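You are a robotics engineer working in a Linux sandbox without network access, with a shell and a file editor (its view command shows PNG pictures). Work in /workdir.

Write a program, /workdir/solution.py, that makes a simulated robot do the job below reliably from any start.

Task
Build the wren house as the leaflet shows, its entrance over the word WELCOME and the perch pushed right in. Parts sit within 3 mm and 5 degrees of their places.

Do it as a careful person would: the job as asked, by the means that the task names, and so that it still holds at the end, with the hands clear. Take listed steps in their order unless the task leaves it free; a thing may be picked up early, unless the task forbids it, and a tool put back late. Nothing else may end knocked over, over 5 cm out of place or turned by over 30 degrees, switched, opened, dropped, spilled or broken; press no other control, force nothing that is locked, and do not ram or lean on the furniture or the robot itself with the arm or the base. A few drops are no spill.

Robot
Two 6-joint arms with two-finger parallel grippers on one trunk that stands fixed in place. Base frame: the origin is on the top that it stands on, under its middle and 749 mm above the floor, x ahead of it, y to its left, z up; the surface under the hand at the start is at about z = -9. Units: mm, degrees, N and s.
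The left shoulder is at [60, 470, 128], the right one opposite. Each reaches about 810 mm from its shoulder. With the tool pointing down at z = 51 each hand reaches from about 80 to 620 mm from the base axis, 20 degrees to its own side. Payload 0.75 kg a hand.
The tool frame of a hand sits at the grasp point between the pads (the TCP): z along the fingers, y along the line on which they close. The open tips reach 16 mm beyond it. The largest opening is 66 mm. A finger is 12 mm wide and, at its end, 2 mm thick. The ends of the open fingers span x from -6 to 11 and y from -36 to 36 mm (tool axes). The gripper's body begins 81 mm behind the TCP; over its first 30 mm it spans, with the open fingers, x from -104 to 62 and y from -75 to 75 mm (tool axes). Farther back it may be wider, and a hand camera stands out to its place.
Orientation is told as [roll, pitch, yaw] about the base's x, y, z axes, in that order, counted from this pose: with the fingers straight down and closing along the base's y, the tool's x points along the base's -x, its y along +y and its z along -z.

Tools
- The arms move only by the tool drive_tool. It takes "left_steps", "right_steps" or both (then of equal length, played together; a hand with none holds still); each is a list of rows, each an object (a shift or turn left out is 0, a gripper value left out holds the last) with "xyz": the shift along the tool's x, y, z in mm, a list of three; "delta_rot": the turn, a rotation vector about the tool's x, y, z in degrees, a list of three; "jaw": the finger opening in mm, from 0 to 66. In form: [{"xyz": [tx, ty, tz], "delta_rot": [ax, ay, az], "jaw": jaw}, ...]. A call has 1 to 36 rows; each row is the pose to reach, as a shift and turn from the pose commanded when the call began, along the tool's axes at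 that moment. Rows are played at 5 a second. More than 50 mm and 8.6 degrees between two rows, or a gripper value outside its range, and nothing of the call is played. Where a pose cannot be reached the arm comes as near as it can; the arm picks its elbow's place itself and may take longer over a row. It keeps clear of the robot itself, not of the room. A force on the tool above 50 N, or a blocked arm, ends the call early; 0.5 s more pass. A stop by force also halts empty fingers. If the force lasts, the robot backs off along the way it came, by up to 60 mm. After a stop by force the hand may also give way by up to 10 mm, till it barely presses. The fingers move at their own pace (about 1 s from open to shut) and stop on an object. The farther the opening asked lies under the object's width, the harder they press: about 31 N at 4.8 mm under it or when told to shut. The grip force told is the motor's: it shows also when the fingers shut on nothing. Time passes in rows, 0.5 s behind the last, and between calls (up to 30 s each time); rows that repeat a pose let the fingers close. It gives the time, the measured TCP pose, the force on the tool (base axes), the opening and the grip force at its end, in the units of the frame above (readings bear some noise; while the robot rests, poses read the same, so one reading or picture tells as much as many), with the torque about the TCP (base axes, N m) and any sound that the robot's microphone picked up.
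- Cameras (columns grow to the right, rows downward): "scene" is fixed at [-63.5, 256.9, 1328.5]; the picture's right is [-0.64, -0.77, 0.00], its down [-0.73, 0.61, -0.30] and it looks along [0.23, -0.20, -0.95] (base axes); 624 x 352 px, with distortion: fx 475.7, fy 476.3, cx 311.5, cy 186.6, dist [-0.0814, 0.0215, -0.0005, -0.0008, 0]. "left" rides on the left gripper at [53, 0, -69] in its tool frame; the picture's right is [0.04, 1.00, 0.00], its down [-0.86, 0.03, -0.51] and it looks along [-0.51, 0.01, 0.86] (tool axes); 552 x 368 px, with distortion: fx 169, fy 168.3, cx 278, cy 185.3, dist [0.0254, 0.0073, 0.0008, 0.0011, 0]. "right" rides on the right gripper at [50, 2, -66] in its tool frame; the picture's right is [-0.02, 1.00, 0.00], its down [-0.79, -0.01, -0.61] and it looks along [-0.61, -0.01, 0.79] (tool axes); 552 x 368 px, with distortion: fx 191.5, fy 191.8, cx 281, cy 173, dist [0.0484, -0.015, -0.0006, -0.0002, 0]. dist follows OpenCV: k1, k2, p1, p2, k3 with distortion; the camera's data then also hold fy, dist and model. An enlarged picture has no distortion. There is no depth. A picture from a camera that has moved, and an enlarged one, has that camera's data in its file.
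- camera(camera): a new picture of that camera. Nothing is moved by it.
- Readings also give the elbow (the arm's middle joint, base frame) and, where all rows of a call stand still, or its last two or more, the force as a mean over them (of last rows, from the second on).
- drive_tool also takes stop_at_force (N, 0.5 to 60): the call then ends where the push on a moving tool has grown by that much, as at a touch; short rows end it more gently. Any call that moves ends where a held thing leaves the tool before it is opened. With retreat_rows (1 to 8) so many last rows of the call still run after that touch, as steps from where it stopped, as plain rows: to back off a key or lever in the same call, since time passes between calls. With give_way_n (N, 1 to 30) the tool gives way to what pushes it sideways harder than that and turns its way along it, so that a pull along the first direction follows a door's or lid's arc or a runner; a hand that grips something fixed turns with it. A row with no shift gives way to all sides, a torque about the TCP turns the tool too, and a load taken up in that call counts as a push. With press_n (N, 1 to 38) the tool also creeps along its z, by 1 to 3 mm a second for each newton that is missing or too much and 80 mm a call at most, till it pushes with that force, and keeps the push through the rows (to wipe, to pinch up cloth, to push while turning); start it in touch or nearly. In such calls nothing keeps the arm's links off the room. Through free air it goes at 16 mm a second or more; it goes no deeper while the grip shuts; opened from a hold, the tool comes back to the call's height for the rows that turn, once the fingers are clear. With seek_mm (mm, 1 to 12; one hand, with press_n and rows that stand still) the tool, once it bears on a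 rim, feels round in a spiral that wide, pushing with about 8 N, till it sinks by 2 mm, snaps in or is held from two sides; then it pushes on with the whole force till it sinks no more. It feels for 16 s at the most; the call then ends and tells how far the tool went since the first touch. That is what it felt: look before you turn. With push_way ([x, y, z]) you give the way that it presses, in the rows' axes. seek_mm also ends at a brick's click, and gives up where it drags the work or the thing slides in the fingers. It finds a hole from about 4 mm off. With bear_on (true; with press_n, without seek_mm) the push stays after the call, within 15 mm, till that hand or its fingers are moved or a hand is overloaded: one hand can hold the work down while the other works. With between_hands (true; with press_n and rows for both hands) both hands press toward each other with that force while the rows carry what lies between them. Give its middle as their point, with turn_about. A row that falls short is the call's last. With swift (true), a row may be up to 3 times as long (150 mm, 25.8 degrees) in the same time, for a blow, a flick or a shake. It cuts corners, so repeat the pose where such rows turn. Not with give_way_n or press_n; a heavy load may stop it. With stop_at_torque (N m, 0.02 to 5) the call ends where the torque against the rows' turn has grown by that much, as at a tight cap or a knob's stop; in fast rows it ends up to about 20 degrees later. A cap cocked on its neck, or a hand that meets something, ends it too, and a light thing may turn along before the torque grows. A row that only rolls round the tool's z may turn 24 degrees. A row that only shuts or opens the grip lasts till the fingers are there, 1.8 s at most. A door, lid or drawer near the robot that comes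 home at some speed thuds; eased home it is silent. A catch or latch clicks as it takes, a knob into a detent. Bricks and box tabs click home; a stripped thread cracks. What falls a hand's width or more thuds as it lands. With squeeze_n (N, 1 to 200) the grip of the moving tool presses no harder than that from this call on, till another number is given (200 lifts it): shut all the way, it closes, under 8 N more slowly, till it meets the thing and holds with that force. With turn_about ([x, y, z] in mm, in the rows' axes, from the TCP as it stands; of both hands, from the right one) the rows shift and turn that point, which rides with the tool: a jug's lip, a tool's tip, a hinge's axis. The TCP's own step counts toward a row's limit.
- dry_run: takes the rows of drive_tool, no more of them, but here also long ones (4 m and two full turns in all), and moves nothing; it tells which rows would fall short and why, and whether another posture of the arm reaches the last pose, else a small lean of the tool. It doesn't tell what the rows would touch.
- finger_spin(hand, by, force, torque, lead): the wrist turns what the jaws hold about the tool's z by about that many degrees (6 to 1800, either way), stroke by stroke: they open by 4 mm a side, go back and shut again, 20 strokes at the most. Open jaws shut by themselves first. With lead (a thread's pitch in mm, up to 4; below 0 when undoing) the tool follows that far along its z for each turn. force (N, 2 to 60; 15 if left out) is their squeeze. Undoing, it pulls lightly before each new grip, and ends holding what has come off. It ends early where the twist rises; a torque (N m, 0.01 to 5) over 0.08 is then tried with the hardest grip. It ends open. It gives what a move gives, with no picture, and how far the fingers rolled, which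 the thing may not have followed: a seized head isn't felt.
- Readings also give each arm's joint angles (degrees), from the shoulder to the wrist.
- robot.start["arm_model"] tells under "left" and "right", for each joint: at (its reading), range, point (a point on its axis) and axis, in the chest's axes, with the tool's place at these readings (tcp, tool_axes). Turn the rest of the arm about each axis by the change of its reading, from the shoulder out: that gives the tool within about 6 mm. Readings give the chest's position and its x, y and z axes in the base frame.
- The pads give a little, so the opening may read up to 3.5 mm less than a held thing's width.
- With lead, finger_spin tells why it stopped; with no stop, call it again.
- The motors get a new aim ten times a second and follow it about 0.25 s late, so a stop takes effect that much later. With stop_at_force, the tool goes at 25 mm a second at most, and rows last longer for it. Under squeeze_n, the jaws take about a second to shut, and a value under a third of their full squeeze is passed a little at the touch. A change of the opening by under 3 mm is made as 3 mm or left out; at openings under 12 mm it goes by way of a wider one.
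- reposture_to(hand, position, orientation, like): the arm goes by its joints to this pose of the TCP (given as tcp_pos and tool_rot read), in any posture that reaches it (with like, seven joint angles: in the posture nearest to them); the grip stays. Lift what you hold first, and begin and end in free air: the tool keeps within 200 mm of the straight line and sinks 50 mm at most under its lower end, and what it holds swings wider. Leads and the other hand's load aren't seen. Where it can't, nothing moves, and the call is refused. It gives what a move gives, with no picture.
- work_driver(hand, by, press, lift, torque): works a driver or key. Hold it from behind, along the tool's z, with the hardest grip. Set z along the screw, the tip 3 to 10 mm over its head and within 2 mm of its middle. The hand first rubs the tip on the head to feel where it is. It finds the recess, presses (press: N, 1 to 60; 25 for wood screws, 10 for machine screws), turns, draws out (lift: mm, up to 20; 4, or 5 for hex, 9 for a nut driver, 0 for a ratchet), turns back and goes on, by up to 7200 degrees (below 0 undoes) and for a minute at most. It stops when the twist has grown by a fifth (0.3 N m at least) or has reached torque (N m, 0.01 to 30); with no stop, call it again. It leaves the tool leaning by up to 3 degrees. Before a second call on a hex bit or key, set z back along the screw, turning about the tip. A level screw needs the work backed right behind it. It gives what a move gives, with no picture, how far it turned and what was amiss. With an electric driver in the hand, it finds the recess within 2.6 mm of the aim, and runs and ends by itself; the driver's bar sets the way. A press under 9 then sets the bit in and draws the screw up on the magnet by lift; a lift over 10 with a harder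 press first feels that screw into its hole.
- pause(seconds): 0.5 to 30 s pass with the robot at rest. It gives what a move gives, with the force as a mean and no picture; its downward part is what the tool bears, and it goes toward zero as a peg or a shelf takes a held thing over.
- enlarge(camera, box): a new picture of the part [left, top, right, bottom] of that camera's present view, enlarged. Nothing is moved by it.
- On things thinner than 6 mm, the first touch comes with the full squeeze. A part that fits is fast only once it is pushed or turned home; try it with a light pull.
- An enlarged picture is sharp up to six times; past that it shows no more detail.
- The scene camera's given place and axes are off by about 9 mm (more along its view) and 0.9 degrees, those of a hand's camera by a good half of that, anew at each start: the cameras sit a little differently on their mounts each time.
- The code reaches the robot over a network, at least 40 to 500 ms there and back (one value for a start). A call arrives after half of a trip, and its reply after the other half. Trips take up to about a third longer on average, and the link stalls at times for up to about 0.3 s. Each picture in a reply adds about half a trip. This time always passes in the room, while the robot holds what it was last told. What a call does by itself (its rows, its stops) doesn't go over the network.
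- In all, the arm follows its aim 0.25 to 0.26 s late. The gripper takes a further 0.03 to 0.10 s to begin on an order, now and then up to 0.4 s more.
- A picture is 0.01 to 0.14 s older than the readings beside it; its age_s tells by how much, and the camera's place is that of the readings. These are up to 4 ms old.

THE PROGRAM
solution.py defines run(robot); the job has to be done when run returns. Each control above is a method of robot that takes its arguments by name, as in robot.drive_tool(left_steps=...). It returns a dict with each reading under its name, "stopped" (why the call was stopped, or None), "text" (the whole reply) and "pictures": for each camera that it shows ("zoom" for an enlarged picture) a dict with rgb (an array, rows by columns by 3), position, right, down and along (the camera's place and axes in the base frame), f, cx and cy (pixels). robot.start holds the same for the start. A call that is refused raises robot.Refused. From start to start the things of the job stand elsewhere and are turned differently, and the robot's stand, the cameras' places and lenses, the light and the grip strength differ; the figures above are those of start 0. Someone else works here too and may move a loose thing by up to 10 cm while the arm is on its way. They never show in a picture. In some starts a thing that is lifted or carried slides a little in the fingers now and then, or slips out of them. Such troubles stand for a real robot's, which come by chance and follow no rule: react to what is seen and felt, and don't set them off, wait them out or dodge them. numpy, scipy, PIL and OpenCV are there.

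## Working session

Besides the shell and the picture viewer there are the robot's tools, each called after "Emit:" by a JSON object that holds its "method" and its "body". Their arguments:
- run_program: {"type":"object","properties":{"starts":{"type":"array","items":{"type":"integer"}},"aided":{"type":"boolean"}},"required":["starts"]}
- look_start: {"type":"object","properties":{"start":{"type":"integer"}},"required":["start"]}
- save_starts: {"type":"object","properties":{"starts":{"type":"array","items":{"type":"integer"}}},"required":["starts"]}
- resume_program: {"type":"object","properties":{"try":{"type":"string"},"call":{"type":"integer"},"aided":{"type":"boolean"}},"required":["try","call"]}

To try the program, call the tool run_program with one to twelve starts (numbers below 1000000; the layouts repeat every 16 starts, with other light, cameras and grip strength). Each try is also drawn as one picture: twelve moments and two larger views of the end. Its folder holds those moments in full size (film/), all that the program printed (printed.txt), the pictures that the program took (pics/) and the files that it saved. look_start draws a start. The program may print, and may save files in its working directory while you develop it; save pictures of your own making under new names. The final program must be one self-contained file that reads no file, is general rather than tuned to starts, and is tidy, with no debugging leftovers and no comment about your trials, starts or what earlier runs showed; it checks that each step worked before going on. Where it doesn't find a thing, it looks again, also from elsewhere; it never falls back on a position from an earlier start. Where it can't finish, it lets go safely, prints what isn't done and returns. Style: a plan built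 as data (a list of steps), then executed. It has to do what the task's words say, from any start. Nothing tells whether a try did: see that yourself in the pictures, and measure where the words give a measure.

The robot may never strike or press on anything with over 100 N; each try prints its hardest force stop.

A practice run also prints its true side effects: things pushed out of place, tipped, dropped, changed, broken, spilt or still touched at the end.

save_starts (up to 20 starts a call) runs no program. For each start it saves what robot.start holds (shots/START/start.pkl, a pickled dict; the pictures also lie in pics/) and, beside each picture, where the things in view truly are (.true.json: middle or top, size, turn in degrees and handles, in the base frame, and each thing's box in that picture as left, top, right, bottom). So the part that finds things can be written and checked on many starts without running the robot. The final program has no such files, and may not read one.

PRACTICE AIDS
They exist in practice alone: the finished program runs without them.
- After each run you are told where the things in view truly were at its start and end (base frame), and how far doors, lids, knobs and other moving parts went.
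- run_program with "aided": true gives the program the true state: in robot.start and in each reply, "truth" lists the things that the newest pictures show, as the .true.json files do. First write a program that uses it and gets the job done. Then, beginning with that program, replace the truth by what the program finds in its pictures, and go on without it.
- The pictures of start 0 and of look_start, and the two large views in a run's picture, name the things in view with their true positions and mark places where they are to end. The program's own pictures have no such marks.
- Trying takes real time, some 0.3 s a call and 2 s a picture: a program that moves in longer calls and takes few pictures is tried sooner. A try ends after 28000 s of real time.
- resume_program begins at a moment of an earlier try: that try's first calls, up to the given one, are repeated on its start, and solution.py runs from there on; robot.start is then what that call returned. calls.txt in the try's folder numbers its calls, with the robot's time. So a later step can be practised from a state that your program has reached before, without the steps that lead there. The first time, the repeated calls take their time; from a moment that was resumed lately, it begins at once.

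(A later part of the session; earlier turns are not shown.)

```bash
cd /workdir && cat src/a_geom.py src/b_parts.py src/c_arm.py
```

```text
from collections import Counter, defaultdict, namedtuple
from contextlib import suppress
from itertools import combinations, product

import cv2
import numpy as np
from scipy.spatial import ConvexHull, cKDTree
from scipy.spatial.distance import cdist
from scipy.spatial.transform import Rotation


# ---------------------------------------------------------------- poses

def unit(v):
    v = np.asarray(v, float)
    return v / np.maximum(np.linalg.norm(v, axis=-1, keepdims=True), 1e-12)


def rot(x=0., y=0., z=0.):
    """Rotation matrix of a rotation vector in degrees."""
    return cv2.Rodrigues(np.radians([float(x), float(y), float(z)]))[0]


def rotvec(R):
    return Rotation.from_matrix(R[:3, :3]).as_rotvec(degrees=True)


def pose(p=(0, 0, 0), R=None):
    T = np.eye(4)
    T[:3, 3] = p
    if R is not None:
        T[:3, :3] = R
    return T


def shift(x=0., y=0., z=0.):
    return pose((x, y, z))


def turn(x=0., y=0., z=0.):
    return pose(R=rot(x, y, z))


def inv(T):
    return pose(-T[:3, :3].T @ T[:3, 3], T[:3, :3].T)


def apply(T, points):
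    return np.asarray(points, float) @ T[:3, :3].T + T[:3, 3]


def nudge(T, d):
    """T shifted by d[:3] and turned about its own origin by d[3:], both in outer axes."""
    return pose(T[:3, 3] + d[:3], rot(*d[3:]) @ T[:3, :3])


def delta(A, B):
    """The nudge that takes A to B."""
    return np.r_[B[:3, 3] - A[:3, 3], rotvec(B[:3, :3] @ A[:3, :3].T)]


def apart(A, B):
    d = delta(A, B)
    return np.linalg.norm(d[:3]), np.linalg.norm(d[3:])


def moved(T, v):
    return pose(T[:3, 3] + v, T[:3, :3])


def frame_along(direction, roll):
    """A rotation whose z is the direction; at no roll its y is as near the base's y as can be."""
    z = unit(direction)
    x = unit(np.cross((0.001, 1, 0), z))
    return np.c_[x, np.cross(z, x), z] @ rot(z=roll)


def heading(T):
    return np.degrees(np.arctan2(T[1, 0], T[0, 0]))


def wrap(degrees):
    return (degrees + 180.) % 360. - 180.


# ---------------------------------------------------------------- shapes

def box(x0, x1, y0, y1, z0, z1):
    return np.array([(x, y, z) for x in (x0, x1) for y in (y0, y1) for z in (z0, z1)], float)


def ring(radius, z, sides):
    a = np.arange(sides) * 2 * np.pi / sides
    return np.c_[radius * np.cos(a), radius * np.sin(a), np.full(sides, z)]


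def face_planes(points):
    equations = ConvexHull(points).equations
    return equations[np.unique(np.round(equations, 4) + 0., axis=0, return_index=True)[1]]


class Shape:
    """A solid made of convex pieces, with points sampled along all edges that can show in a picture."""

    STEP = 0.5

    def __init__(self, paint, pieces=(), bevel=0.):
        self.paint, self.bevel = paint, bevel
        self.pieces = [(np.asarray(p, float), face_planes(p), paint) for p in pieces]
        self.rows = []
        for points, _, _ in self.pieces:
            self.add_piece_edges(points)

    def contains(self, points):
        return np.any([(points @ planes[:, :3].T + planes[:, 3]).max(-1) < 0 for _, planes, _ in self.pieces], 0)

    def add_edge(self, points, tangent, n1, n2, sharp, paint):
        rank = (np.arange(len(points)) * 0.6180339887 + 0.37 * len(self.rows)) % 1
        columns = [np.broadcast_to(c, points.shape) for c in (points, tangent, n1, n2)]
        self.rows.append(np.c_[np.hstack(columns), np.full(len(points), sharp), np.full(len(points), paint), rank])

    def line(self, a, b):
        n = max(1, int(np.linalg.norm(b - a) / self.STEP))
        return a + np.outer((np.arange(n) + 0.5) / n, b - a)

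    def add_piece_edges(self, points):
        hull = ConvexHull(points)
        for i, neighbours in enumerate(hull.neighbors):
            for k, j in enumerate(neighbours):
                n1, n2 = hull.equations[i, :3], hull.equations[j, :3]
                if j > i and n1 @ n2 < 0.999:
                    a, b = points[np.delete(hull.simplices[i], k)]
                    along, out = self.line(a, b), unit(n1 + n2)
                    beside = [along + 0.01 * n - 0.05 * unit(out - n * (out @ n)) for n in (n1, n2)]
                    free = ~self.contains(beside[0]) & ~self.contains(beside[1])
                    self.add_edge(along[free], unit(b - a), n1, n2, n1 @ n2 < 0.8, self.paint)

    def add_circle(self, T, radius, z, n1, n2, paint, sharp=True):
        """A round edge about T's z between two faces whose normals are given as (radial, axial)."""
        out = ring(1., 0., max(12, int(2 * np.pi * radius / self.STEP)))
        R, up = T[:3, :3], np.array([0., 0., 1.])
        normals = [(out * n[0] + up * n[1]) @ R.T for n in (n1, n2)]
        self.add_edge(apply(T, out * radius + up * z), np.cross(up, out) @ R.T, *normals, sharp, paint)

    def add_lathe(self, T, profile, paint, rooted=False, sides=36):
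        """A turned solid about T's z; profile lists (radius, z) from foot to head."""
        profile = np.array(profile, float)
        steps = unit(np.diff(profile, axis=0))
        normals = [(0., -1.)] + [(s[1], -s[0]) for s in steps] + [(0., 1.)]
        if rooted:
            normals[0] = normals[1]
        for k, (radius, z) in enumerate(profile):
            sharp = np.dot(normals[k], normals[k + 1]) < 0.3 or (rooted and k == 0)
            self.add_circle(T, radius, z, normals[k], normals[k + 1], paint, sharp)
        for (r0, z0), (r1, z1), n in zip(profile, profile[1:], normals[1:]):
            if z1 > z0:
                points = apply(T, np.vstack([ring(r0, z0, 10), ring(r1, z1, 10)]))
                self.pieces.append((points, face_planes(points), paint))
                for k, (a, b) in enumerate(zip(apply(T, ring(r0, z0, sides)), apply(T, ring(r1, z1, sides)))):
                    n1, n2 = (T[:3, :3] @ rot(z=(k + h) * 360 / sides) @ (n[0], 0, n[1]) for h in (-0.5, 0.5))
                    self.add_edge(self.line(a, b), unit(b - a), n1, n2, False, paint)

    def done(self):
        rows = np.vstack(self.rows)
        self.points, self.tangents, self.n1, self.n2 = (rows[:, k:k + 3] for k in (0, 3, 6, 9))
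        self.sharp, self.paints, self.rank = rows[:, 12] > 0, rows[:, 13].astype(int), rows[:, 14]
        corners = np.vstack([p for p, _, _ in self.pieces])
        body = np.vstack([p for p, _, paint in self.pieces if paint == self.paint])
        self.hull = body[ConvexHull(body).vertices]
        self.skin = np.vstack([self.hull, self.points[np.unique(np.floor(self.points / 5), axis=0, return_index=True)[1]]])
        self.planes = np.vstack([planes for _, planes, _ in self.pieces])
        self.starts = np.cumsum([0] + [len(planes) for _, planes, _ in self.pieces[:-1]])
        self.middle, self.half = (corners.min(0) + corners.max(0)) / 2, np.ptp(corners, axis=0) / 2
        filling = self.middle + self.half * np.random.default_rng(0).uniform(-1, 1, (200, 3))
        self.core = filling[self.contains(filling)]
        self.radius = np.linalg.norm(corners - self.middle, axis=1).max()
        return self


# ---------------------------------------------------------------- the kit, at its nominal size

WOOD, RED, WHITE, GREEN, YELLOW, TABLE, DOWEL, METAL = range(8)
FLOOR_THICKNESS, FLOOR_PEG_HEIGHT, PEG_HEIGHT, PEG_RADIUS = 18., 14., 12., 3.
MIDDLE, HALF_SPAN = 15., 56.6           # the gables stand this far either side of the house's middle
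APEX, PITCH = 128., 35.
UPPER_PEG, LOWER_PEG = 31.75, 72.55     # along the slope, from the apex
PERCH_HEIGHT, TENON = 40., 15.
FLOOR_PEGS = [(x, MIDDLE + y) for x in (-30., 30.) for y in (-HALF_SPAN, HALF_SPAN)]


def on_slope(side, distance):
    return shift(z=APEX) @ turn(y=side * PITCH) @ shift(x=side * distance)


def add_peg(shape, T, height=PEG_HEIGHT):
    shape.add_lathe(T, [(PEG_RADIUS, 0), (PEG_RADIUS, height - 1.5), (PEG_RADIUS - 1.2, height)], DOWEL, True, 24)


def floor_shape():
    """Origin in the middle of the top; WELCOME is on the -y edge, the one farther from the pegs."""
    shape = Shape(WOOD, [box(-80, 80, -90, 90, -FLOOR_THICKNESS, 0)], 2.)
    for x, y in FLOOR_PEGS:
        add_peg(shape, shift(x, y), FLOOR_PEG_HEIGHT)
    return shape.done()


def gable_shape(entrance):
    """Origin in the middle of the foot; the grooves are on the +y face."""
    def strip(x0, x1, back):
        return [(x, y, z) for x in (x0, x1) for y in (-8, back) for z in (0, APEX - abs(x) * np.tan(np.radians(PITCH)))]

    pieces = [box(-7.35, 7.35, -8, 8, 0, 112)]
    for k in (-1, 1):
        pieces += [strip(k * 7.35, k * 48.6, 8), strip(k * 48.6, k * 59.4, 3.1), strip(k * 59.4, k * 66, 8)]
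    shape = Shape(RED, pieces)
    for k in (-1, 1):
        for distance in (UPPER_PEG, LOWER_PEG):
            add_peg(shape, on_slope(k, distance))
        if entrance:
            for z, radius in [(78, 14), (PERCH_HEIGHT, 4)] + [(78, 21)] * (k > 0):
                shape.add_circle(shift(z=z) @ turn(x=90 * k), radius, 8, (0, 1), (0, 1), RED)
    return shape.done()


def slat_shape():
    shape = Shape(GREEN, [box(-20, 20, -80, 80, 0, 9)])
    for y in (-HALF_SPAN, HALF_SPAN):
        shape.add_circle(shift(y=y), 3.6, 9, (0, 1), (0, 1), GREEN)
    return shape.done()


def beam_shape():
    cuts = [-80, -65.4, -47.6, 47.6, 65.4, 80]
    shape = Shape(WHITE, [box(cuts[k], cuts[k + 1], -7, 7, 5 * (k % 2), 30) for k in range(5)])
    add_peg(shape, shift(z=30))
    return shape.done()


def pot_shape():
    shape = Shape(RED)
    shape.add_lathe(pose(), [(12, 0), (9.65, 31), (12, 31), (12, 36)], RED)
    shape.add_circle(pose(), 7, 36, (0, 1), (0, 1), RED)
    return shape.done()


def perch_shape():
    """Origin at the shoulder; the thin end points along +z."""
    shape = Shape(YELLOW)
    shape.add_lathe(pose(), [(5, -42), (6, -41), (6, 0), (4, 0), (4, TENON - 1.5), (3, TENON)], YELLOW)
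    return shape.done()


SHAPES = {"floor": floor_shape(), "entrance gable": gable_shape(True), "plain gable": gable_shape(False),
          "board": Shape(WHITE, [box(-52.5, 52.5, -5, 5, 0, 40)], 1.).done(), "slat": slat_shape(),
          "beam": beam_shape(), "pot": pot_shape(), "perch": perch_shape()}
WALLS, RAIL_HEIGHT = ("entrance gable", "plain gable", "board"), 13.

# The gripper in its tool frame. Finger sections are (z, from x, to x, from y, to y), y counted from the pad.
FINGERTIP = np.array([2.7, 0., 16.3])
FINGER_SECTIONS = [(16.3, -2., 7.7, 0.2, 1.5), (-32., -14.7, 19.4, 3.6, 20.6), (-60., -22., 26., 4., 24.)]


def finger_shape(side):
    sections = [box(x0, x1, side * y0, side * y1, z, z)[::2] for z, x0, x1, y0, y1 in FINGER_SECTIONS]
    return Shape(METAL, [np.vstack(pair) for pair in zip(sections, sections[1:])]).done()


FINGERS = {side: finger_shape(side) for side in (-1, 1)}
PALM = Shape(METAL, [box(-17, 20, -60, 60, -81, -60), box(-33, 27, -75, 75, -108, -81), box(36, 68, -20, 20, -94, -63),
                     box(-115, -33, -22, 22, -150, -102), box(-35, 35, -35, 35, -225, -108)]).done()
FOREARM = Shape(METAL, [box(-32, 32, -36, 36, -30, 320)]).done()


# ---------------------------------------------------------------- arms

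class Trouble(Exception):
    """A step did not go as it should."""


def hand_pose(position, roll_pitch_yaw):
    return pose(position, Rotation.from_euler("xyz", roll_pitch_yaw, degrees=True).as_matrix() @ np.diag([-1., 1., -1.]))


class Arm:
    """One arm as its motors tell it: kinematics, the last readings, and moves that allow for joint friction."""

    LOW = np.array([-170., -95., 24., -165., 14., -170.])
    HIGH = np.array([170., 66., 165., 165., 121., 170.])
    UPPER, FORE, TOOL = np.array([59.55, 0., 300.]), 300., 199.7
    WEIGHTS = [(1, 8.8, (30, 0, 200)), (2, 7.8, (0, 0, 170)), (5, 9.8, (0, 0, 80))]      # link, newtons, where
    SAG = np.array([0., 0.12, 0.112, 0.65, 0.4, 0.])            # degrees that a joint yields for each N m
    SLACK = np.array([0.12, 0.3, 0.15, 0.12, 0.15, 0.22])       # a joint sticks till its aim is this far off,
    DRAG = np.array([0., 0.064, 0.075, 0.2, 0.35, 0.])          # and this much farther for each N m

    def __init__(self, robot, side):
        self.robot, self.side = robot, side
        self.sign = 1 if side == "left" else -1
        self.shoulder = np.array([60., 470. * self.sign, 128.])
        self.read(robot.start)
        self.aim, self.aim_known, self.urge = self.q, False, np.zeros(6)
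        self.told_mount = inv(self.fk(self.q)) @ Picture(robot.start["pictures"][side]).frame

    def links(self, q):
        """The frames behind each of the six joints, and the tool's."""
        frames = [pose(self.shoulder, rot(z=q[0]))]
        for step in (turn(y=q[1]), pose(self.UPPER, rot(y=q[2])), pose((0, 0, self.FORE), rot(z=q[3])),
                     turn(y=q[4]), turn(z=q[5]), shift(z=self.TOOL)):
            frames.append(frames[-1] @ step)
        return frames

    def fk(self, q):
        return self.links(q)[-1]

    def jacobian(self, q, point):
        """Shift of a point on the tool, and the tool's turn, for one degree at each joint."""
        frames = self.links(q)[:6]
        axes = np.array([T[:3, k] for T, k in zip(frames, (2, 1, 1, 2, 1, 2))])
        return np.c_[np.radians(np.cross(axes, point - np.array(frames)[:, :3, 3])), axes].T

    def ik(self, T):
        wrist = T[:3, 3] - self.TOOL * T[:3, 2] - self.shoulder
        upper, lean = np.linalg.norm(self.UPPER), np.arctan2(self.UPPER[0], self.UPPER[2])
        bend = np.arccos(np.clip((wrist @ wrist - upper ** 2 - self.FORE ** 2) / (2 * upper * self.FORE), -1, 1))
        rise = np.arctan2(np.hypot(*wrist[:2]), wrist[2])
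        rise -= np.arctan2(self.FORE * np.sin(bend), upper + self.FORE * np.cos(bend))
        q = np.degrees([np.arctan2(wrist[1], wrist[0]), rise - lean, bend + lean])
        M = (rot(z=q[0]) @ rot(y=q[1] + q[2])).T @ T[:3, :3]
        return np.r_[q, np.degrees([np.arctan2(M[1, 2], M[0, 2]), np.arccos(np.clip(M[2, 2], -1, 1)),
                                    np.arctan2(M[2, 1], -M[2, 0])])]

    def lead(self, q, way=0.):
        """The aim at which joints that move this way (-1, 1, or 0 for at rest) come to stand at q."""
        frames, load = self.links(q), np.zeros(6)
        for link, weight, where in self.WEIGHTS:
            load[:link + 1] -= weight / 1000 * np.degrees(self.jacobian(q, apply(frames[link], where))[2, :link + 1])
        return q - self.SAG * load + way * (self.SLACK + self.DRAG * abs(load))

    def room(self, q):
        """Degrees left to the nearest joint limit."""
        return min((q - self.LOW).min(), (self.HIGH - q).min())

    def read(self, reply):
        self.q = self.ik(hand_pose(reply[self.side + "_tcp_pos"], reply[self.side + "_tool_rot"]))
        self.width = reply[self.side + "_gripper_width"]

    def play(self, aims, jaw=None):
        """Plays joint aims, one a row."""
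        for first in range(0, len(aims), 36):
            back, batch = inv(self.fk(self.aim)), aims[first:first + 36]
            rows = [dict(xyz=T[:3, 3].tolist(), delta_rot=rotvec(T).tolist()) for T in (back @ self.fk(q) for q in batch)]
            if jaw is not None:
                rows[0]["jaw"] = float(np.clip(jaw, 0, 66))
            reply = self.robot.drive_tool(**{self.side + "_steps": rows})
            self.read(reply)
            self.aim, self.urge = batch[-1], np.zeros(6)
            if reply["stopped"]:
                self.aim, self.aim_known = self.lead(self.q), False
                raise Trouble(f"the {self.side} arm stopped: {reply['stopped']}")

    def renew_aim(self):
        """Rows count from the last aim, which a stop leaves unknown; this sets it afresh. For free air only."""
        T = self.fk(self.lead(self.q))
        angles = Rotation.from_matrix(T[:3, :3] @ np.diag([-1., 1., -1.])).as_euler("xyz", degrees=True)
        self.read(self.robot.reposture_to(hand=self.side, position=T[:3, 3].tolist(), orientation=angles.tolist()))
        self.aim, self.aim_known = self.ik(T), True

    def ramp(self, stops, stride):
        """Joint aims through the stops that begin and end gently, with at most stride mm between two."""
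        fine = np.vstack([np.linspace(a, b, 12, endpoint=False) for a, b in zip(stops, stops[1:])] + [stops[-1]])
        frames = [self.fk(q) for q in fine]
        steps = np.array([apart(A, B) for A, B in zip(frames, frames[1:])]) / (stride, min(7.5, stride / 3))
        way = np.r_[0, np.cumsum(steps.max(1) + 1e-9)]
        n = int(way[-1]) + 3
        paces = np.minimum(np.minimum((np.arange(n) + 1) / 2, (n - np.arange(n)) / 3.5), 1)
        return list(np.transpose([np.interp(np.cumsum(paces) / paces.sum() * way[-1], way, joint) for joint in fine.T]))

    def glide(self, path, stride):
        """Goes through joint positions, aiming past each by what the friction holds back."""
        stops = [self.aim]
        for before, q in zip([self.q] + list(path), path):
            stops += [self.lead(end, np.clip((q - before) / 0.1, -1, 1)) for end in (before, q)]
        self.play(self.ramp(stops, stride))

    def coax(self, goal, which):
        """One small push of some joints toward the goal; the others rest."""
        miss = goal - self.q
        urge = np.sign(miss) * which
        aim = np.where(urge == self.urge, self.aim + miss, self.lead(goal, urge))
        aim = np.where(which, aim, self.lead(self.q))
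        self.play([(self.aim + aim) / 2, aim])
        self.urge = urge

    def relax(self):
        self.coax(self.q, np.zeros(6, bool))

    def grip(self, jaw):
        self.play([self.aim] * (3 + int(abs(jaw - self.width) / 12)), jaw)
```

```bash
cd /workdir && cat src/d_vision.py src/e_world.py
```

```text
# ---------------------------------------------------------------- pictures

# Paints by their hue, which is log(red / green) and log(green / blue): middle and spread.
HUES = [(WOOD, (0.19, 0.31), (0.09, 0.11)), (RED, (0.68, 0.14), (0.22, 0.19)), (RED, (0.58, 0.40), (0.11, 0.2)),
        (WHITE, (0.01, 0.09), (0.05, 0.065)), (GREEN, (-0.3, 0.23), (0.11, 0.11)),
        (YELLOW, (0.18, 0.95), (0.09, 0.28)), (TABLE, (-0.16, -0.08), (0.05, 0.07))]


def hue(colours):
    return -np.diff(np.log(colours + 10.), axis=-1)


def paint_odds(hues):
    odds = np.full(hues.shape[:-1] + (METAL + 1,), 1e-9)
    for paint, middle, spread in HUES:
        odds[..., paint] += (1 + (((hues - middle) / spread) ** 2).sum(-1) / 8) ** -5 / np.sqrt(np.prod(spread))
    return odds


HUE_STEPS = np.arange(-1., 1.6, 0.01)
PAINT_ODDS = paint_odds(np.stack(np.meshgrid(HUE_STEPS, HUE_STEPS, indexing="ij"), -1))
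PAINT_SHARES = (PAINT_ODDS / PAINT_ODDS.sum(-1, keepdims=True)).astype(np.float32)
PAINT_SHARES[..., WOOD] += PAINT_SHARES[..., YELLOW] + PAINT_SHARES[..., RED] * np.clip(6.5 - 10 * HUE_STEPS, 0, 1)[:, None]
PAINT_SHARES[..., DOWEL] = PAINT_SHARES[..., WOOD]


class Picture:
    """One picture with its lens data; frame is the camera's pose (right, down, along) as the robot tells it."""

    def __init__(self, data, hand=None, other=None):
        self.rgb = np.ascontiguousarray(data["rgb"][..., :3])
        self.size = np.array(self.rgb.shape[1::-1])
        self.f = np.array([data["f"], data.get("fy", data["f"])], float)
        self.centre = np.array([data["cx"], data["cy"]], float) - 0.5
        self.dist = np.array(data.get("dist", np.zeros(5)), float)
        u, _, vt = np.linalg.svd(np.c_[data["right"], data["down"], data["along"]])
        self.frame = pose(data["position"], u @ vt)
        self.hand = hand
        if hand:
            self.q, self.width = hand.arm.ik(self.frame @ inv(hand.arm.told_mount)), hand.arm.width
            self.other_arm = other.arm.q, other.arm.width
        self.smooth = cv2.GaussianBlur(self.rgb.astype(np.float32), (0, 0), 0.8)

    def camera(self):
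        return self.hand.camera(self.q)

    def project(self, points):
        """Pixels of points given in the camera's axes."""
        xy = points[..., :2] / np.maximum(points[..., 2:], 1.)
        if self.dist.any():
            k1, k2, p1, p2, k3 = self.dist
            x, y = np.moveaxis(np.clip(xy, -3, 3), -1, 0)
            r2 = np.minimum(x * x + y * y, 4.)
            xy = xy * (1 + r2 * (k1 + r2 * (k2 + r2 * k3)))[..., None] + np.stack(
                [2 * p1 * x * y + p2 * (r2 + 2 * x * x), p1 * (r2 + 2 * y * y) + 2 * p2 * x * y], -1)
        return xy * self.f + self.centre

    def shows(self, points, border=3):
        uv = self.project(points)
        return (points[..., 2] > 15) & np.all((uv > border) & (uv < self.size - 1 - border), -1)

    def may_show(self, solid):
        x, y, z = apply(inv(self.camera()), solid.middle)
        low, high = -self.centre / self.f, (self.size - self.centre) / self.f
        beyond = np.r_[(low * z - (x, y)) / np.hypot(1, low), ((x, y) - high * z) / np.hypot(1, high)]
        return beyond.max() < solid.radius

    def likeness(self, colours, paints):
        cells = np.clip((hue(colours) - self.hand.cast + 1.005) * 100, 0, len(HUE_STEPS) - 1).astype(int)
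        return PAINT_SHARES[cells[..., 0], cells[..., 1], paints]

    def sample(self, image, uv):
        flat = uv.reshape(-1, uv.shape[-2], 2).astype(np.float32)
        values = cv2.remap(image, flat, None, cv2.INTER_LINEAR, borderMode=cv2.BORDER_REPLICATE)
        return values.reshape(uv.shape[:-1] + image.shape[2:])

    def fingers(self):
        """Mask of the camera's own fingers."""
        mask = np.zeros(self.rgb.shape[:2], np.uint8)
        for side, shape in FINGERS.items():
            points = apply(inv(self.hand.lens()) @ shift(y=side * self.width / 2), shape.points)
            uv = self.project(points[points[:, 2] > 3])
            cv2.fillConvexPoly(mask, cv2.convexHull(uv.astype(np.int32)), 1)
        return cv2.dilate(mask, np.ones((int(self.f[0] / 20),) * 2))


# ---------------------------------------------------------------- what is where

def twists(origin, axes=np.eye(3)):
    """The motion (about the base origin) of a mm along and a degree about each of three axes through a point."""
    spin = np.radians(axes)
    return np.block([[axes, np.cross(origin, spin.T).T], [np.zeros((3, 3)), spin]])


class Belief:
    """A Kalman filter over everything that isn't known exactly."""

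    def __init__(self):
        self.mean, self.cov = np.zeros(0), np.zeros((0, 0))

    def add(self, sigmas):
        slots = len(self.mean) + np.arange(len(sigmas))
        self.mean, self.cov = np.pad(self.mean, (0, len(sigmas))), np.pad(self.cov, (0, len(sigmas)))
        self.loosen(slots, sigmas)
        return slots

    def loosen(self, slots, sigmas, keep=1.):
        self.mean[slots] *= keep
        self.cov[slots] *= keep
        self.cov[:, slots] *= keep
        spread = np.diag(sigmas) if np.ndim(sigmas) == 1 else sigmas
        self.cov[np.ix_(slots, slots)] += spread @ spread.T

    def columns(self, slots, block):
        full = np.zeros((len(block), len(self.mean)))
        full[:, slots] = block
        return full

    def posterior(self, H):
        cov = np.linalg.solve(np.eye(len(H)) + self.cov @ H, self.cov)
        return (cov + cov.T) / 2

    def step(self, prior, H, g):
        """One Gauss-Newton step on normal equations that were set up at the present mean."""
        self.mean = prior + self.posterior(H) @ (g + H @ (self.mean - prior))


class Hand:
    """Where an arm's tool and camera truly are: the readings, corrected by what the pictures have shown."""

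    PLAY = np.array([0.6, 0.6, 0.6, 0.15, 0.15, 0.15])

    def __init__(self, belief, arm):
        self.belief, self.arm = belief, arm
        self.base = belief.add([3., 3., 3., 0.3, 0.3, 0.3])
        self.joints = belief.add([0.4, 0.6, 0.8, 3.5, 3.5, 3.5])
        self.play = belief.add(self.PLAY)
        self.mount = belief.add([3.5, 3.5, 4., 0.4, 0.4, 0.4])
        self.seen_at, self.cast = arm.q, np.zeros(2)

    def stand(self):
        return nudge(pose(self.arm.shoulder), self.belief.mean[self.base]) @ pose(-self.arm.shoulder)

    def links(self, q):
        stand = self.stand()
        return [stand @ T for T in self.arm.links(q + self.belief.mean[self.joints])]

    def pose(self, q=None):
        return nudge(self.links(self.arm.q if q is None else q)[-1], self.belief.mean[self.play])

    def joints_for(self, T):
        play = self.belief.mean[self.play]
        return self.arm.ik(inv(self.stand()) @ nudge(T, -play)) - self.belief.mean[self.joints]

    def motions(self, q=None):
        links = self.links(self.arm.q if q is None else q)
        joints = [twists(T[:3, 3], T[:3, :3])[:, k] for T, k in zip(links, (5, 4, 4, 5, 4, 5))]
        block = np.c_[twists(self.arm.shoulder), np.transpose(joints), twists(links[-1][:3, 3])]
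        return self.belief.columns(np.r_[self.base, self.joints, self.play], block)

    def lens(self):
        return nudge(self.arm.told_mount, self.belief.mean[self.mount])

    def camera(self, q=None):
        return self.pose(q) @ self.lens()

    def camera_motions(self, q):
        return self.motions(q) + self.belief.columns(self.mount, twists(self.camera(q)[:3, 3], self.pose(q)[:3, :3]))

    def fingers(self, q, width):
        return [Solid(shape, self.pose(q) @ shift(y=side * width / 2)) for side, shape in FINGERS.items()]

    def solids(self, q, width):
        return self.fingers(q, width) + [Solid(PALM, self.pose(q)), Solid(FOREARM, self.links(q)[2])]

    def arrive(self, q):
        """What the correction leaves unexplained changes with the posture."""
        mm, degrees = apart(self.arm.fk(self.seen_at), self.arm.fk(q))
        way = (mm + 2 * degrees) / 120.
        keep = np.exp(-way ** 2 - 0.3 * way)
        self.belief.loosen(self.play, self.PLAY * np.sqrt(1 - keep ** 2), keep)
        self.seen_at = q


class Solid:
    """A shape at a place."""

    def __init__(self, shape, T, scale=1.):
        self.shape, self.T, self.scale = shape, T, scale
        self.middle, self.radius = self.outward(shape.middle), shape.radius * scale

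    def outward(self, points):
        return apply(self.T, points * self.scale)

    def inward(self, points):
        return apply(inv(self.T), points) / self.scale

    def hides(self, eye, points):
        eye = self.inward(eye)
        rays = self.inward(points) - eye
        lengths = np.linalg.norm(rays, axis=1)
        rays, towards = unit(rays), self.shape.middle - eye
        near = np.flatnonzero(towards @ towards - (rays @ towards) ** 2 < self.shape.radius ** 2)
        hidden = np.zeros(len(points), bool)
        if len(near):
            planes, starts = self.shape.planes, self.shape.starts
            slopes = rays[near] @ planes[:, :3].T + 1e-12
            cuts = -(planes[:, :3] @ eye + planes[:, 3] + 0.03) / slopes
            enter = np.maximum.reduceat(np.where(slopes < 0, cuts, 0), starts, 1)
            leave = np.minimum.reduceat(np.where(slopes > 0, cuts, 1e9), starts, 1)
            hidden[near] = ((enter < leave) & (enter < lengths[near, None] - 0.2)).any(1)
        return hidden

    def gaps(self, points, limit):
        """At least how far each point is from the solid, up to the limit."""
        local, gaps = self.inward(points), np.full(len(points), float(limit))
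        near = (abs(local - self.shape.middle) < self.shape.half + limit).all(1)
        if near.any():
            heights = local[near] @ self.shape.planes[:, :3].T + self.shape.planes[:, 3]
            gaps[near] = np.minimum(np.maximum.reduceat(heights, self.shape.starts, 1).min(1) * self.scale, limit)
        return gaps

    def overlaps(self, other):
        return any((a.gaps(b.outward(b.shape.core), 1) < 0).mean() > 0.15 for a, b in ((self, other), (other, self)))


RESTING = np.array([4., 4., 4., 0.3, 0.3, 3.])     # how well a part is known that has just been spotted


class Part:
    """A part of the kit. Its bearer is a hand, the house's floor, or None for the work top."""

    def __init__(self, world, kind):
        self.world, self.belief, self.kind = world, world.belief, kind
        self.slots = self.belief.add(np.ones(6))
        self.put(None, pose(), np.ones(6))

    @property
    def shape(self):
        return SHAPES[self.kind]

    def put(self, bearer, T, sigmas, pivot=None):
        """Believes the part at T, give or take sigmas along and about the pivot's axes; both in the bearer's frame."""
        self.bearer = bearer
        self.pivot = pose(T[:3, 3]) if pivot is None else pivot
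        self.rest = inv(self.pivot) @ T
        self.belief.loosen(self.slots, sigmas, 0.)

    def loosen(self, sigmas):
        self.belief.loosen(self.slots, sigmas)

    def local(self):
        return self.pivot @ nudge(pose(), self.belief.mean[self.slots]) @ self.rest

    def pose(self):
        return self.bearer.pose() @ self.local() if self.bearer else self.local()

    def motions(self):
        T = (self.bearer.pose() if self.bearer else pose()) @ self.pivot @ pose(self.belief.mean[self.slots[:3]])
        own = self.belief.columns(self.slots, twists(T[:3, 3], T[:3, :3]))
        return own + self.bearer.motions() if self.bearer else own

    def between_rails(self):
        racked = self.kind in WALLS and self.bearer is None and self.local()[2, 2] > 0.9
        return racked & (self.shape.points[:, 2] < RAIL_HEIGHT)

    def solid(self):
        return Solid(self.shape, self.pose(), self.world.scale())


class Outline:
    """The edges of a part that a picture ought to show, and the edges that it does show near them."""

    SPACING, MOST = 5., 260
    QUIRKS = np.array([0.08, 0.08, 0.08, 0.06, 0.06, 0.06, 0.15, 0.5])     # errors that all its points share

    def __init__(self, picture, part, screens):
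        self.picture, self.part = picture, part
        shape, solid, camera = part.shape, part.solid(), picture.camera()
        M = inv(camera) @ solid.T
        view = unit(solid.inward(camera[:3, 3]) - shape.points)
        a, b = (view * shape.n1).sum(1), (view * shape.n2).sum(1)
        keep = np.flatnonzero(((a * b < 0) | shape.sharp & (np.minimum(a, b) > 0.08)) & ~part.between_rails())
        seen = apply(M, shape.points[keep] * solid.scale)
        along = picture.project(seen + shape.STEP * shape.tangents[keep] @ M[:3, :3].T) - picture.project(seen)
        length = np.linalg.norm(along, axis=1) * picture.shows(seen, 5)
        chosen = shape.rank[keep] < length / max(self.SPACING, length.sum() / self.MOST)
        keep, seen, along = keep[chosen], seen[chosen], along[chosen]
        for screen in screens:
            chosen = ~screen.hides(camera[:3, 3], apply(camera, seen))
            keep, seen, along = keep[chosen], seen[chosen], along[chosen]
        self.points, self.paints, self.rim = shape.points[keep], shape.paints[keep], (a * b)[keep] < 0
        self.uv, self.along = picture.project(seen), unit(along)
        self.across = self.along[:, ::-1] * (-1, 1)
        out = shape.n1[keep] + shape.n2[keep]
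        self.across *= np.where(((picture.project(seen + 0.2 * out @ M[:3, :3].T) - self.uv) * self.across).sum(1) < 0, -1, 1)[:, None]
        side = unit(np.cross(view[keep], shape.tangents[keep]))
        lean = (side * out).sum(1)
        bevel = shape.bevel * (self.paints == shape.paint)
        self.points = self.points - side * (bevel * np.where(self.rim, lean - np.sign(lean), 0.3 * lean))[:, None]
        self.trust = np.where(self.rim, 1., 1 / (1 + 2 * bevel))

    def __len__(self):
        return len(self.points)

    def linearize(self):
        """How far each point has moved across its edge, and how that changes with the part's motion, size and bulge."""
        picture, solid, camera = self.picture, self.part.solid(), self.picture.camera()
        places = solid.outward(self.points)
        seen = apply(inv(camera), places)
        uv = picture.project(seen)
        slope = np.stack([((picture.project(seen + 0.01 * axis) - uv) * self.across).sum(1) * 100 for axis in camera[:3, :3]], 1)
        centre = places.mean(0)
        self.drift = ((uv - self.uv) * self.across).sum(1)
        self.J = np.c_[slope, np.radians(np.cross(places - centre, slope)),
                       (slope * (places - solid.T[:3, 3])).sum(1) / 100, self.rim]
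        motions = self.part.motions() - picture.hand.camera_motions(picture.q)
        self.chain = np.vstack([np.linalg.solve(twists(centre), motions), self.part.belief.columns(self.part.world.size, [[1.], [0.]])])

    def search(self, reach):
        """Finds the steps in colour within reach (pixels) of each point."""
        picture, self.reach = self.picture, reach
        offsets = np.arange(-reach - 4, reach + 5)
        line = self.uv[:, None] + offsets[None, :, None] * self.across[:, None]
        strips = [picture.sample(picture.smooth, line + k * self.along[:, None]) for k in (-2.2, -0.7, 0.7, 2.2)]
        colour, sideways = sum(strips) / 4, (strips[3] - strips[0])[:, 4:-4] / 2.2
        rise = np.linalg.norm(colour[:, 4:-2] - colour[:, 2:-4], axis=-1)
        before, here, after = rise[:, :-2], rise[:, 1:-1], rise[:, 2:]
        self.offsets = offsets[4:-4] + np.clip(0.5 * (before - after) / np.minimum(before - 2 * here + after, -1e-6), -0.5, 0.5)
        clear = (here - np.linalg.norm(sideways, axis=-1) - 1.) / (colour[:, 4:-4].mean(-1) + 40)
        inner, outer = (picture.likeness(c, self.paints[:, None]) for c in (colour[:, 1:-7], colour[:, 7:-1]))
        fitting = np.where(self.rim[:, None], inner * (1 - 0.5 * outer), 0.6 * np.maximum(inner, outer))
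        self.evidence = ((here > before) & (here >= after)) * np.clip(clear / 0.1, 0, 1) * (0.25 + 0.75 * fitting)

    def match(self, tolerance):
        """The miss to the likeliest edge at each point, and that edge's weight."""
        miss = self.offsets - self.drift[:, None]
        weight = self.evidence / (1 + (miss / tolerance) ** 2) ** 2
        best = weight.argmax(1)[:, None]
        return np.take_along_axis(miss, best, 1)[:, 0], np.take_along_axis(weight, best, 1)[:, 0]

    def equations(self, tolerance, slack):
        miss, weight = self.match(tolerance)
        weighed = self.J.T * weight * self.trust / (0.5 * tolerance) ** 2
        H, g = weighed @ self.J, weighed @ miss
        doubt = np.linalg.inv(np.eye(8) + H * (self.QUIRKS + np.pad(slack, (0, 2))) ** 2)
        return self.chain.T @ doubt @ H @ self.chain, self.chain.T @ doubt @ g

    def hits(self, tolerance=1.5):
        return (((abs(self.offsets - self.drift[:, None]) < tolerance) * self.evidence).max(1) / 0.5).clip(0, 1)


class World:
    """The hands and the parts, kept in step with the pictures."""

    def __init__(self, robot):
        self.robot, self.belief = robot, Belief()
        self.left, self.right = self.hands = [Hand(self.belief, Arm(robot, side)) for side in ("left", "right")]
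        self.size = self.belief.add([5.])
        self.parts, self.probe, self.table = [], Part(self, "pot"), -5.
        self.fixtures = [Solid(TRUNK, pose())]
        self.log = []

    def scale(self):
        return 1 + self.belief.mean[self.size[0]] / 100

    def other(self, hand):
        return self.right if hand is self.left else self.left

    def outlines(self, pictures, parts):
        solids, outlines = [part.solid() for part in dict.fromkeys(self.parts + parts)], []
        for picture in pictures:
            screens = picture.hand.fingers(picture.q, picture.width) + solids
            screens += self.other(picture.hand).solids(*picture.other_arm)
            outlines += [Outline(picture, part, screens) for part in parts if picture.may_show(part.solid())]
        outlines = [outline for outline in outlines if len(outline) >= 6]
        for outline in outlines:
            outline.linearize()
        return outlines

    def spread(self, outline, cov):
        """By how many pixels the outline may be off."""
        return np.sqrt(np.percentile(((outline.J @ (outline.chain @ cov @ outline.chain.T)) * outline.J).sum(1), 90) + 1e-9)

    def align(self, pictures, part):
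        """Searches the whole range in which a part (with all it bears) may lie for the place where its edges show."""
        belief, random = self.belief, np.random.default_rng(0)
        family = [part] + [p for p in self.parts if p.bearer is part]
        slots = np.r_[part.slots, self.size]
        root = np.linalg.cholesky(belief.cov[np.ix_(slots, slots)] + 1e-6 * np.eye(7))
        start = belief.mean[slots].copy()
        for width in (1.3, 0.4):
            outlines = self.outlines(pictures, family)
            if not outlines:
                return
            J = np.vstack([o.J @ o.chain[:, slots] for o in outlines]) @ root
            reach = int(np.clip(2.5 * width * np.percentile(np.linalg.norm(J, axis=1), 90), 5, 70))
            for outline in outlines:
                outline.search(reach)
            evidence = np.pad(np.vstack([o.evidence for o in outlines]), ((0, 0), (20, 20))).astype(np.float32)
            stride = 1 + len(J) // 600
            J, evidence = J[::stride], evidence[::stride]
            gone = np.linalg.solve(root, belief.mean[slots] - start)
            best = np.zeros((1, 7))
            for blur in np.geomspace(max(reach / 7, 1.5), 1., 8):
                jitter = width * 7 * blur / reach * (1 if len(best) == 1 else 0.3)
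                guesses = np.vstack([best, best[random.integers(len(best), size=700)] + random.normal(0, jitter, (700, 7))])
                soft = np.max([np.roll(evidence, k, 1) * np.exp(-0.5 * (k / blur) ** 2) for k in range(-int(2 * blur), int(2 * blur) + 1)], 0)
                columns = np.clip(np.rint(J @ guesses.T) + reach + 20, 0, soft.shape[1] - 1).astype(int)
                scores = np.take_along_axis(soft, columns, 1).sum(0) - 0.002 * len(J) * ((guesses + gone) ** 2).sum(1)
                best = guesses[np.argsort(-scores)[:25]]
            belief.mean[slots] += root @ best[0]

    def see(self, pictures, loose=(), parts=None):
        """Fits the belief to pictures; tells for each part which share of its edges shows."""
        belief = self.belief
        for picture in pictures:
            picture.hand.arrive(picture.q)
        roaming = any(abs(picture.q - picture.hand.seen_at).max() > 1 for picture in pictures)
        prior = belief.mean.copy()
        for part in loose:
            self.align(pictures, part)
        cov = belief.cov.copy()
        for part in loose:
            cov[part.slots] = cov[:, part.slots] = 0
        for last in (False, True):
            outlines = self.outlines(pictures, self.parts if parts is None else parts)
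            spreads = [1.5 if last else np.clip(1.5 * self.spread(o, cov), 2.5, 10) for o in outlines]
            for outline, spread in zip(outlines, spreads):
                outline.search(int(2 * (spread + roaming) + 1))
            for progress in (0., 1.) if last else (0., 0.3, 0.6, 0.9):
                H, g = np.zeros_like(cov), np.zeros_like(prior)
                for outline, spread in zip(outlines, spreads):
                    more = outline.equations(spread ** (1 - progress) * 1.2 ** progress + roaming, Hand.PLAY * roaming)
                    H, g = H + more[0], g + more[1]
                belief.step(prior, H, g)
                for outline in outlines:
                    outline.linearize()
        belief.cov = belief.posterior(H)
        hits = {o.part: np.concatenate([p.hits() for p in outlines if p.part is o.part]) for o in outlines}
        return {part: found.sum() / (len(found) + 5) for part, found in hits.items()}
```

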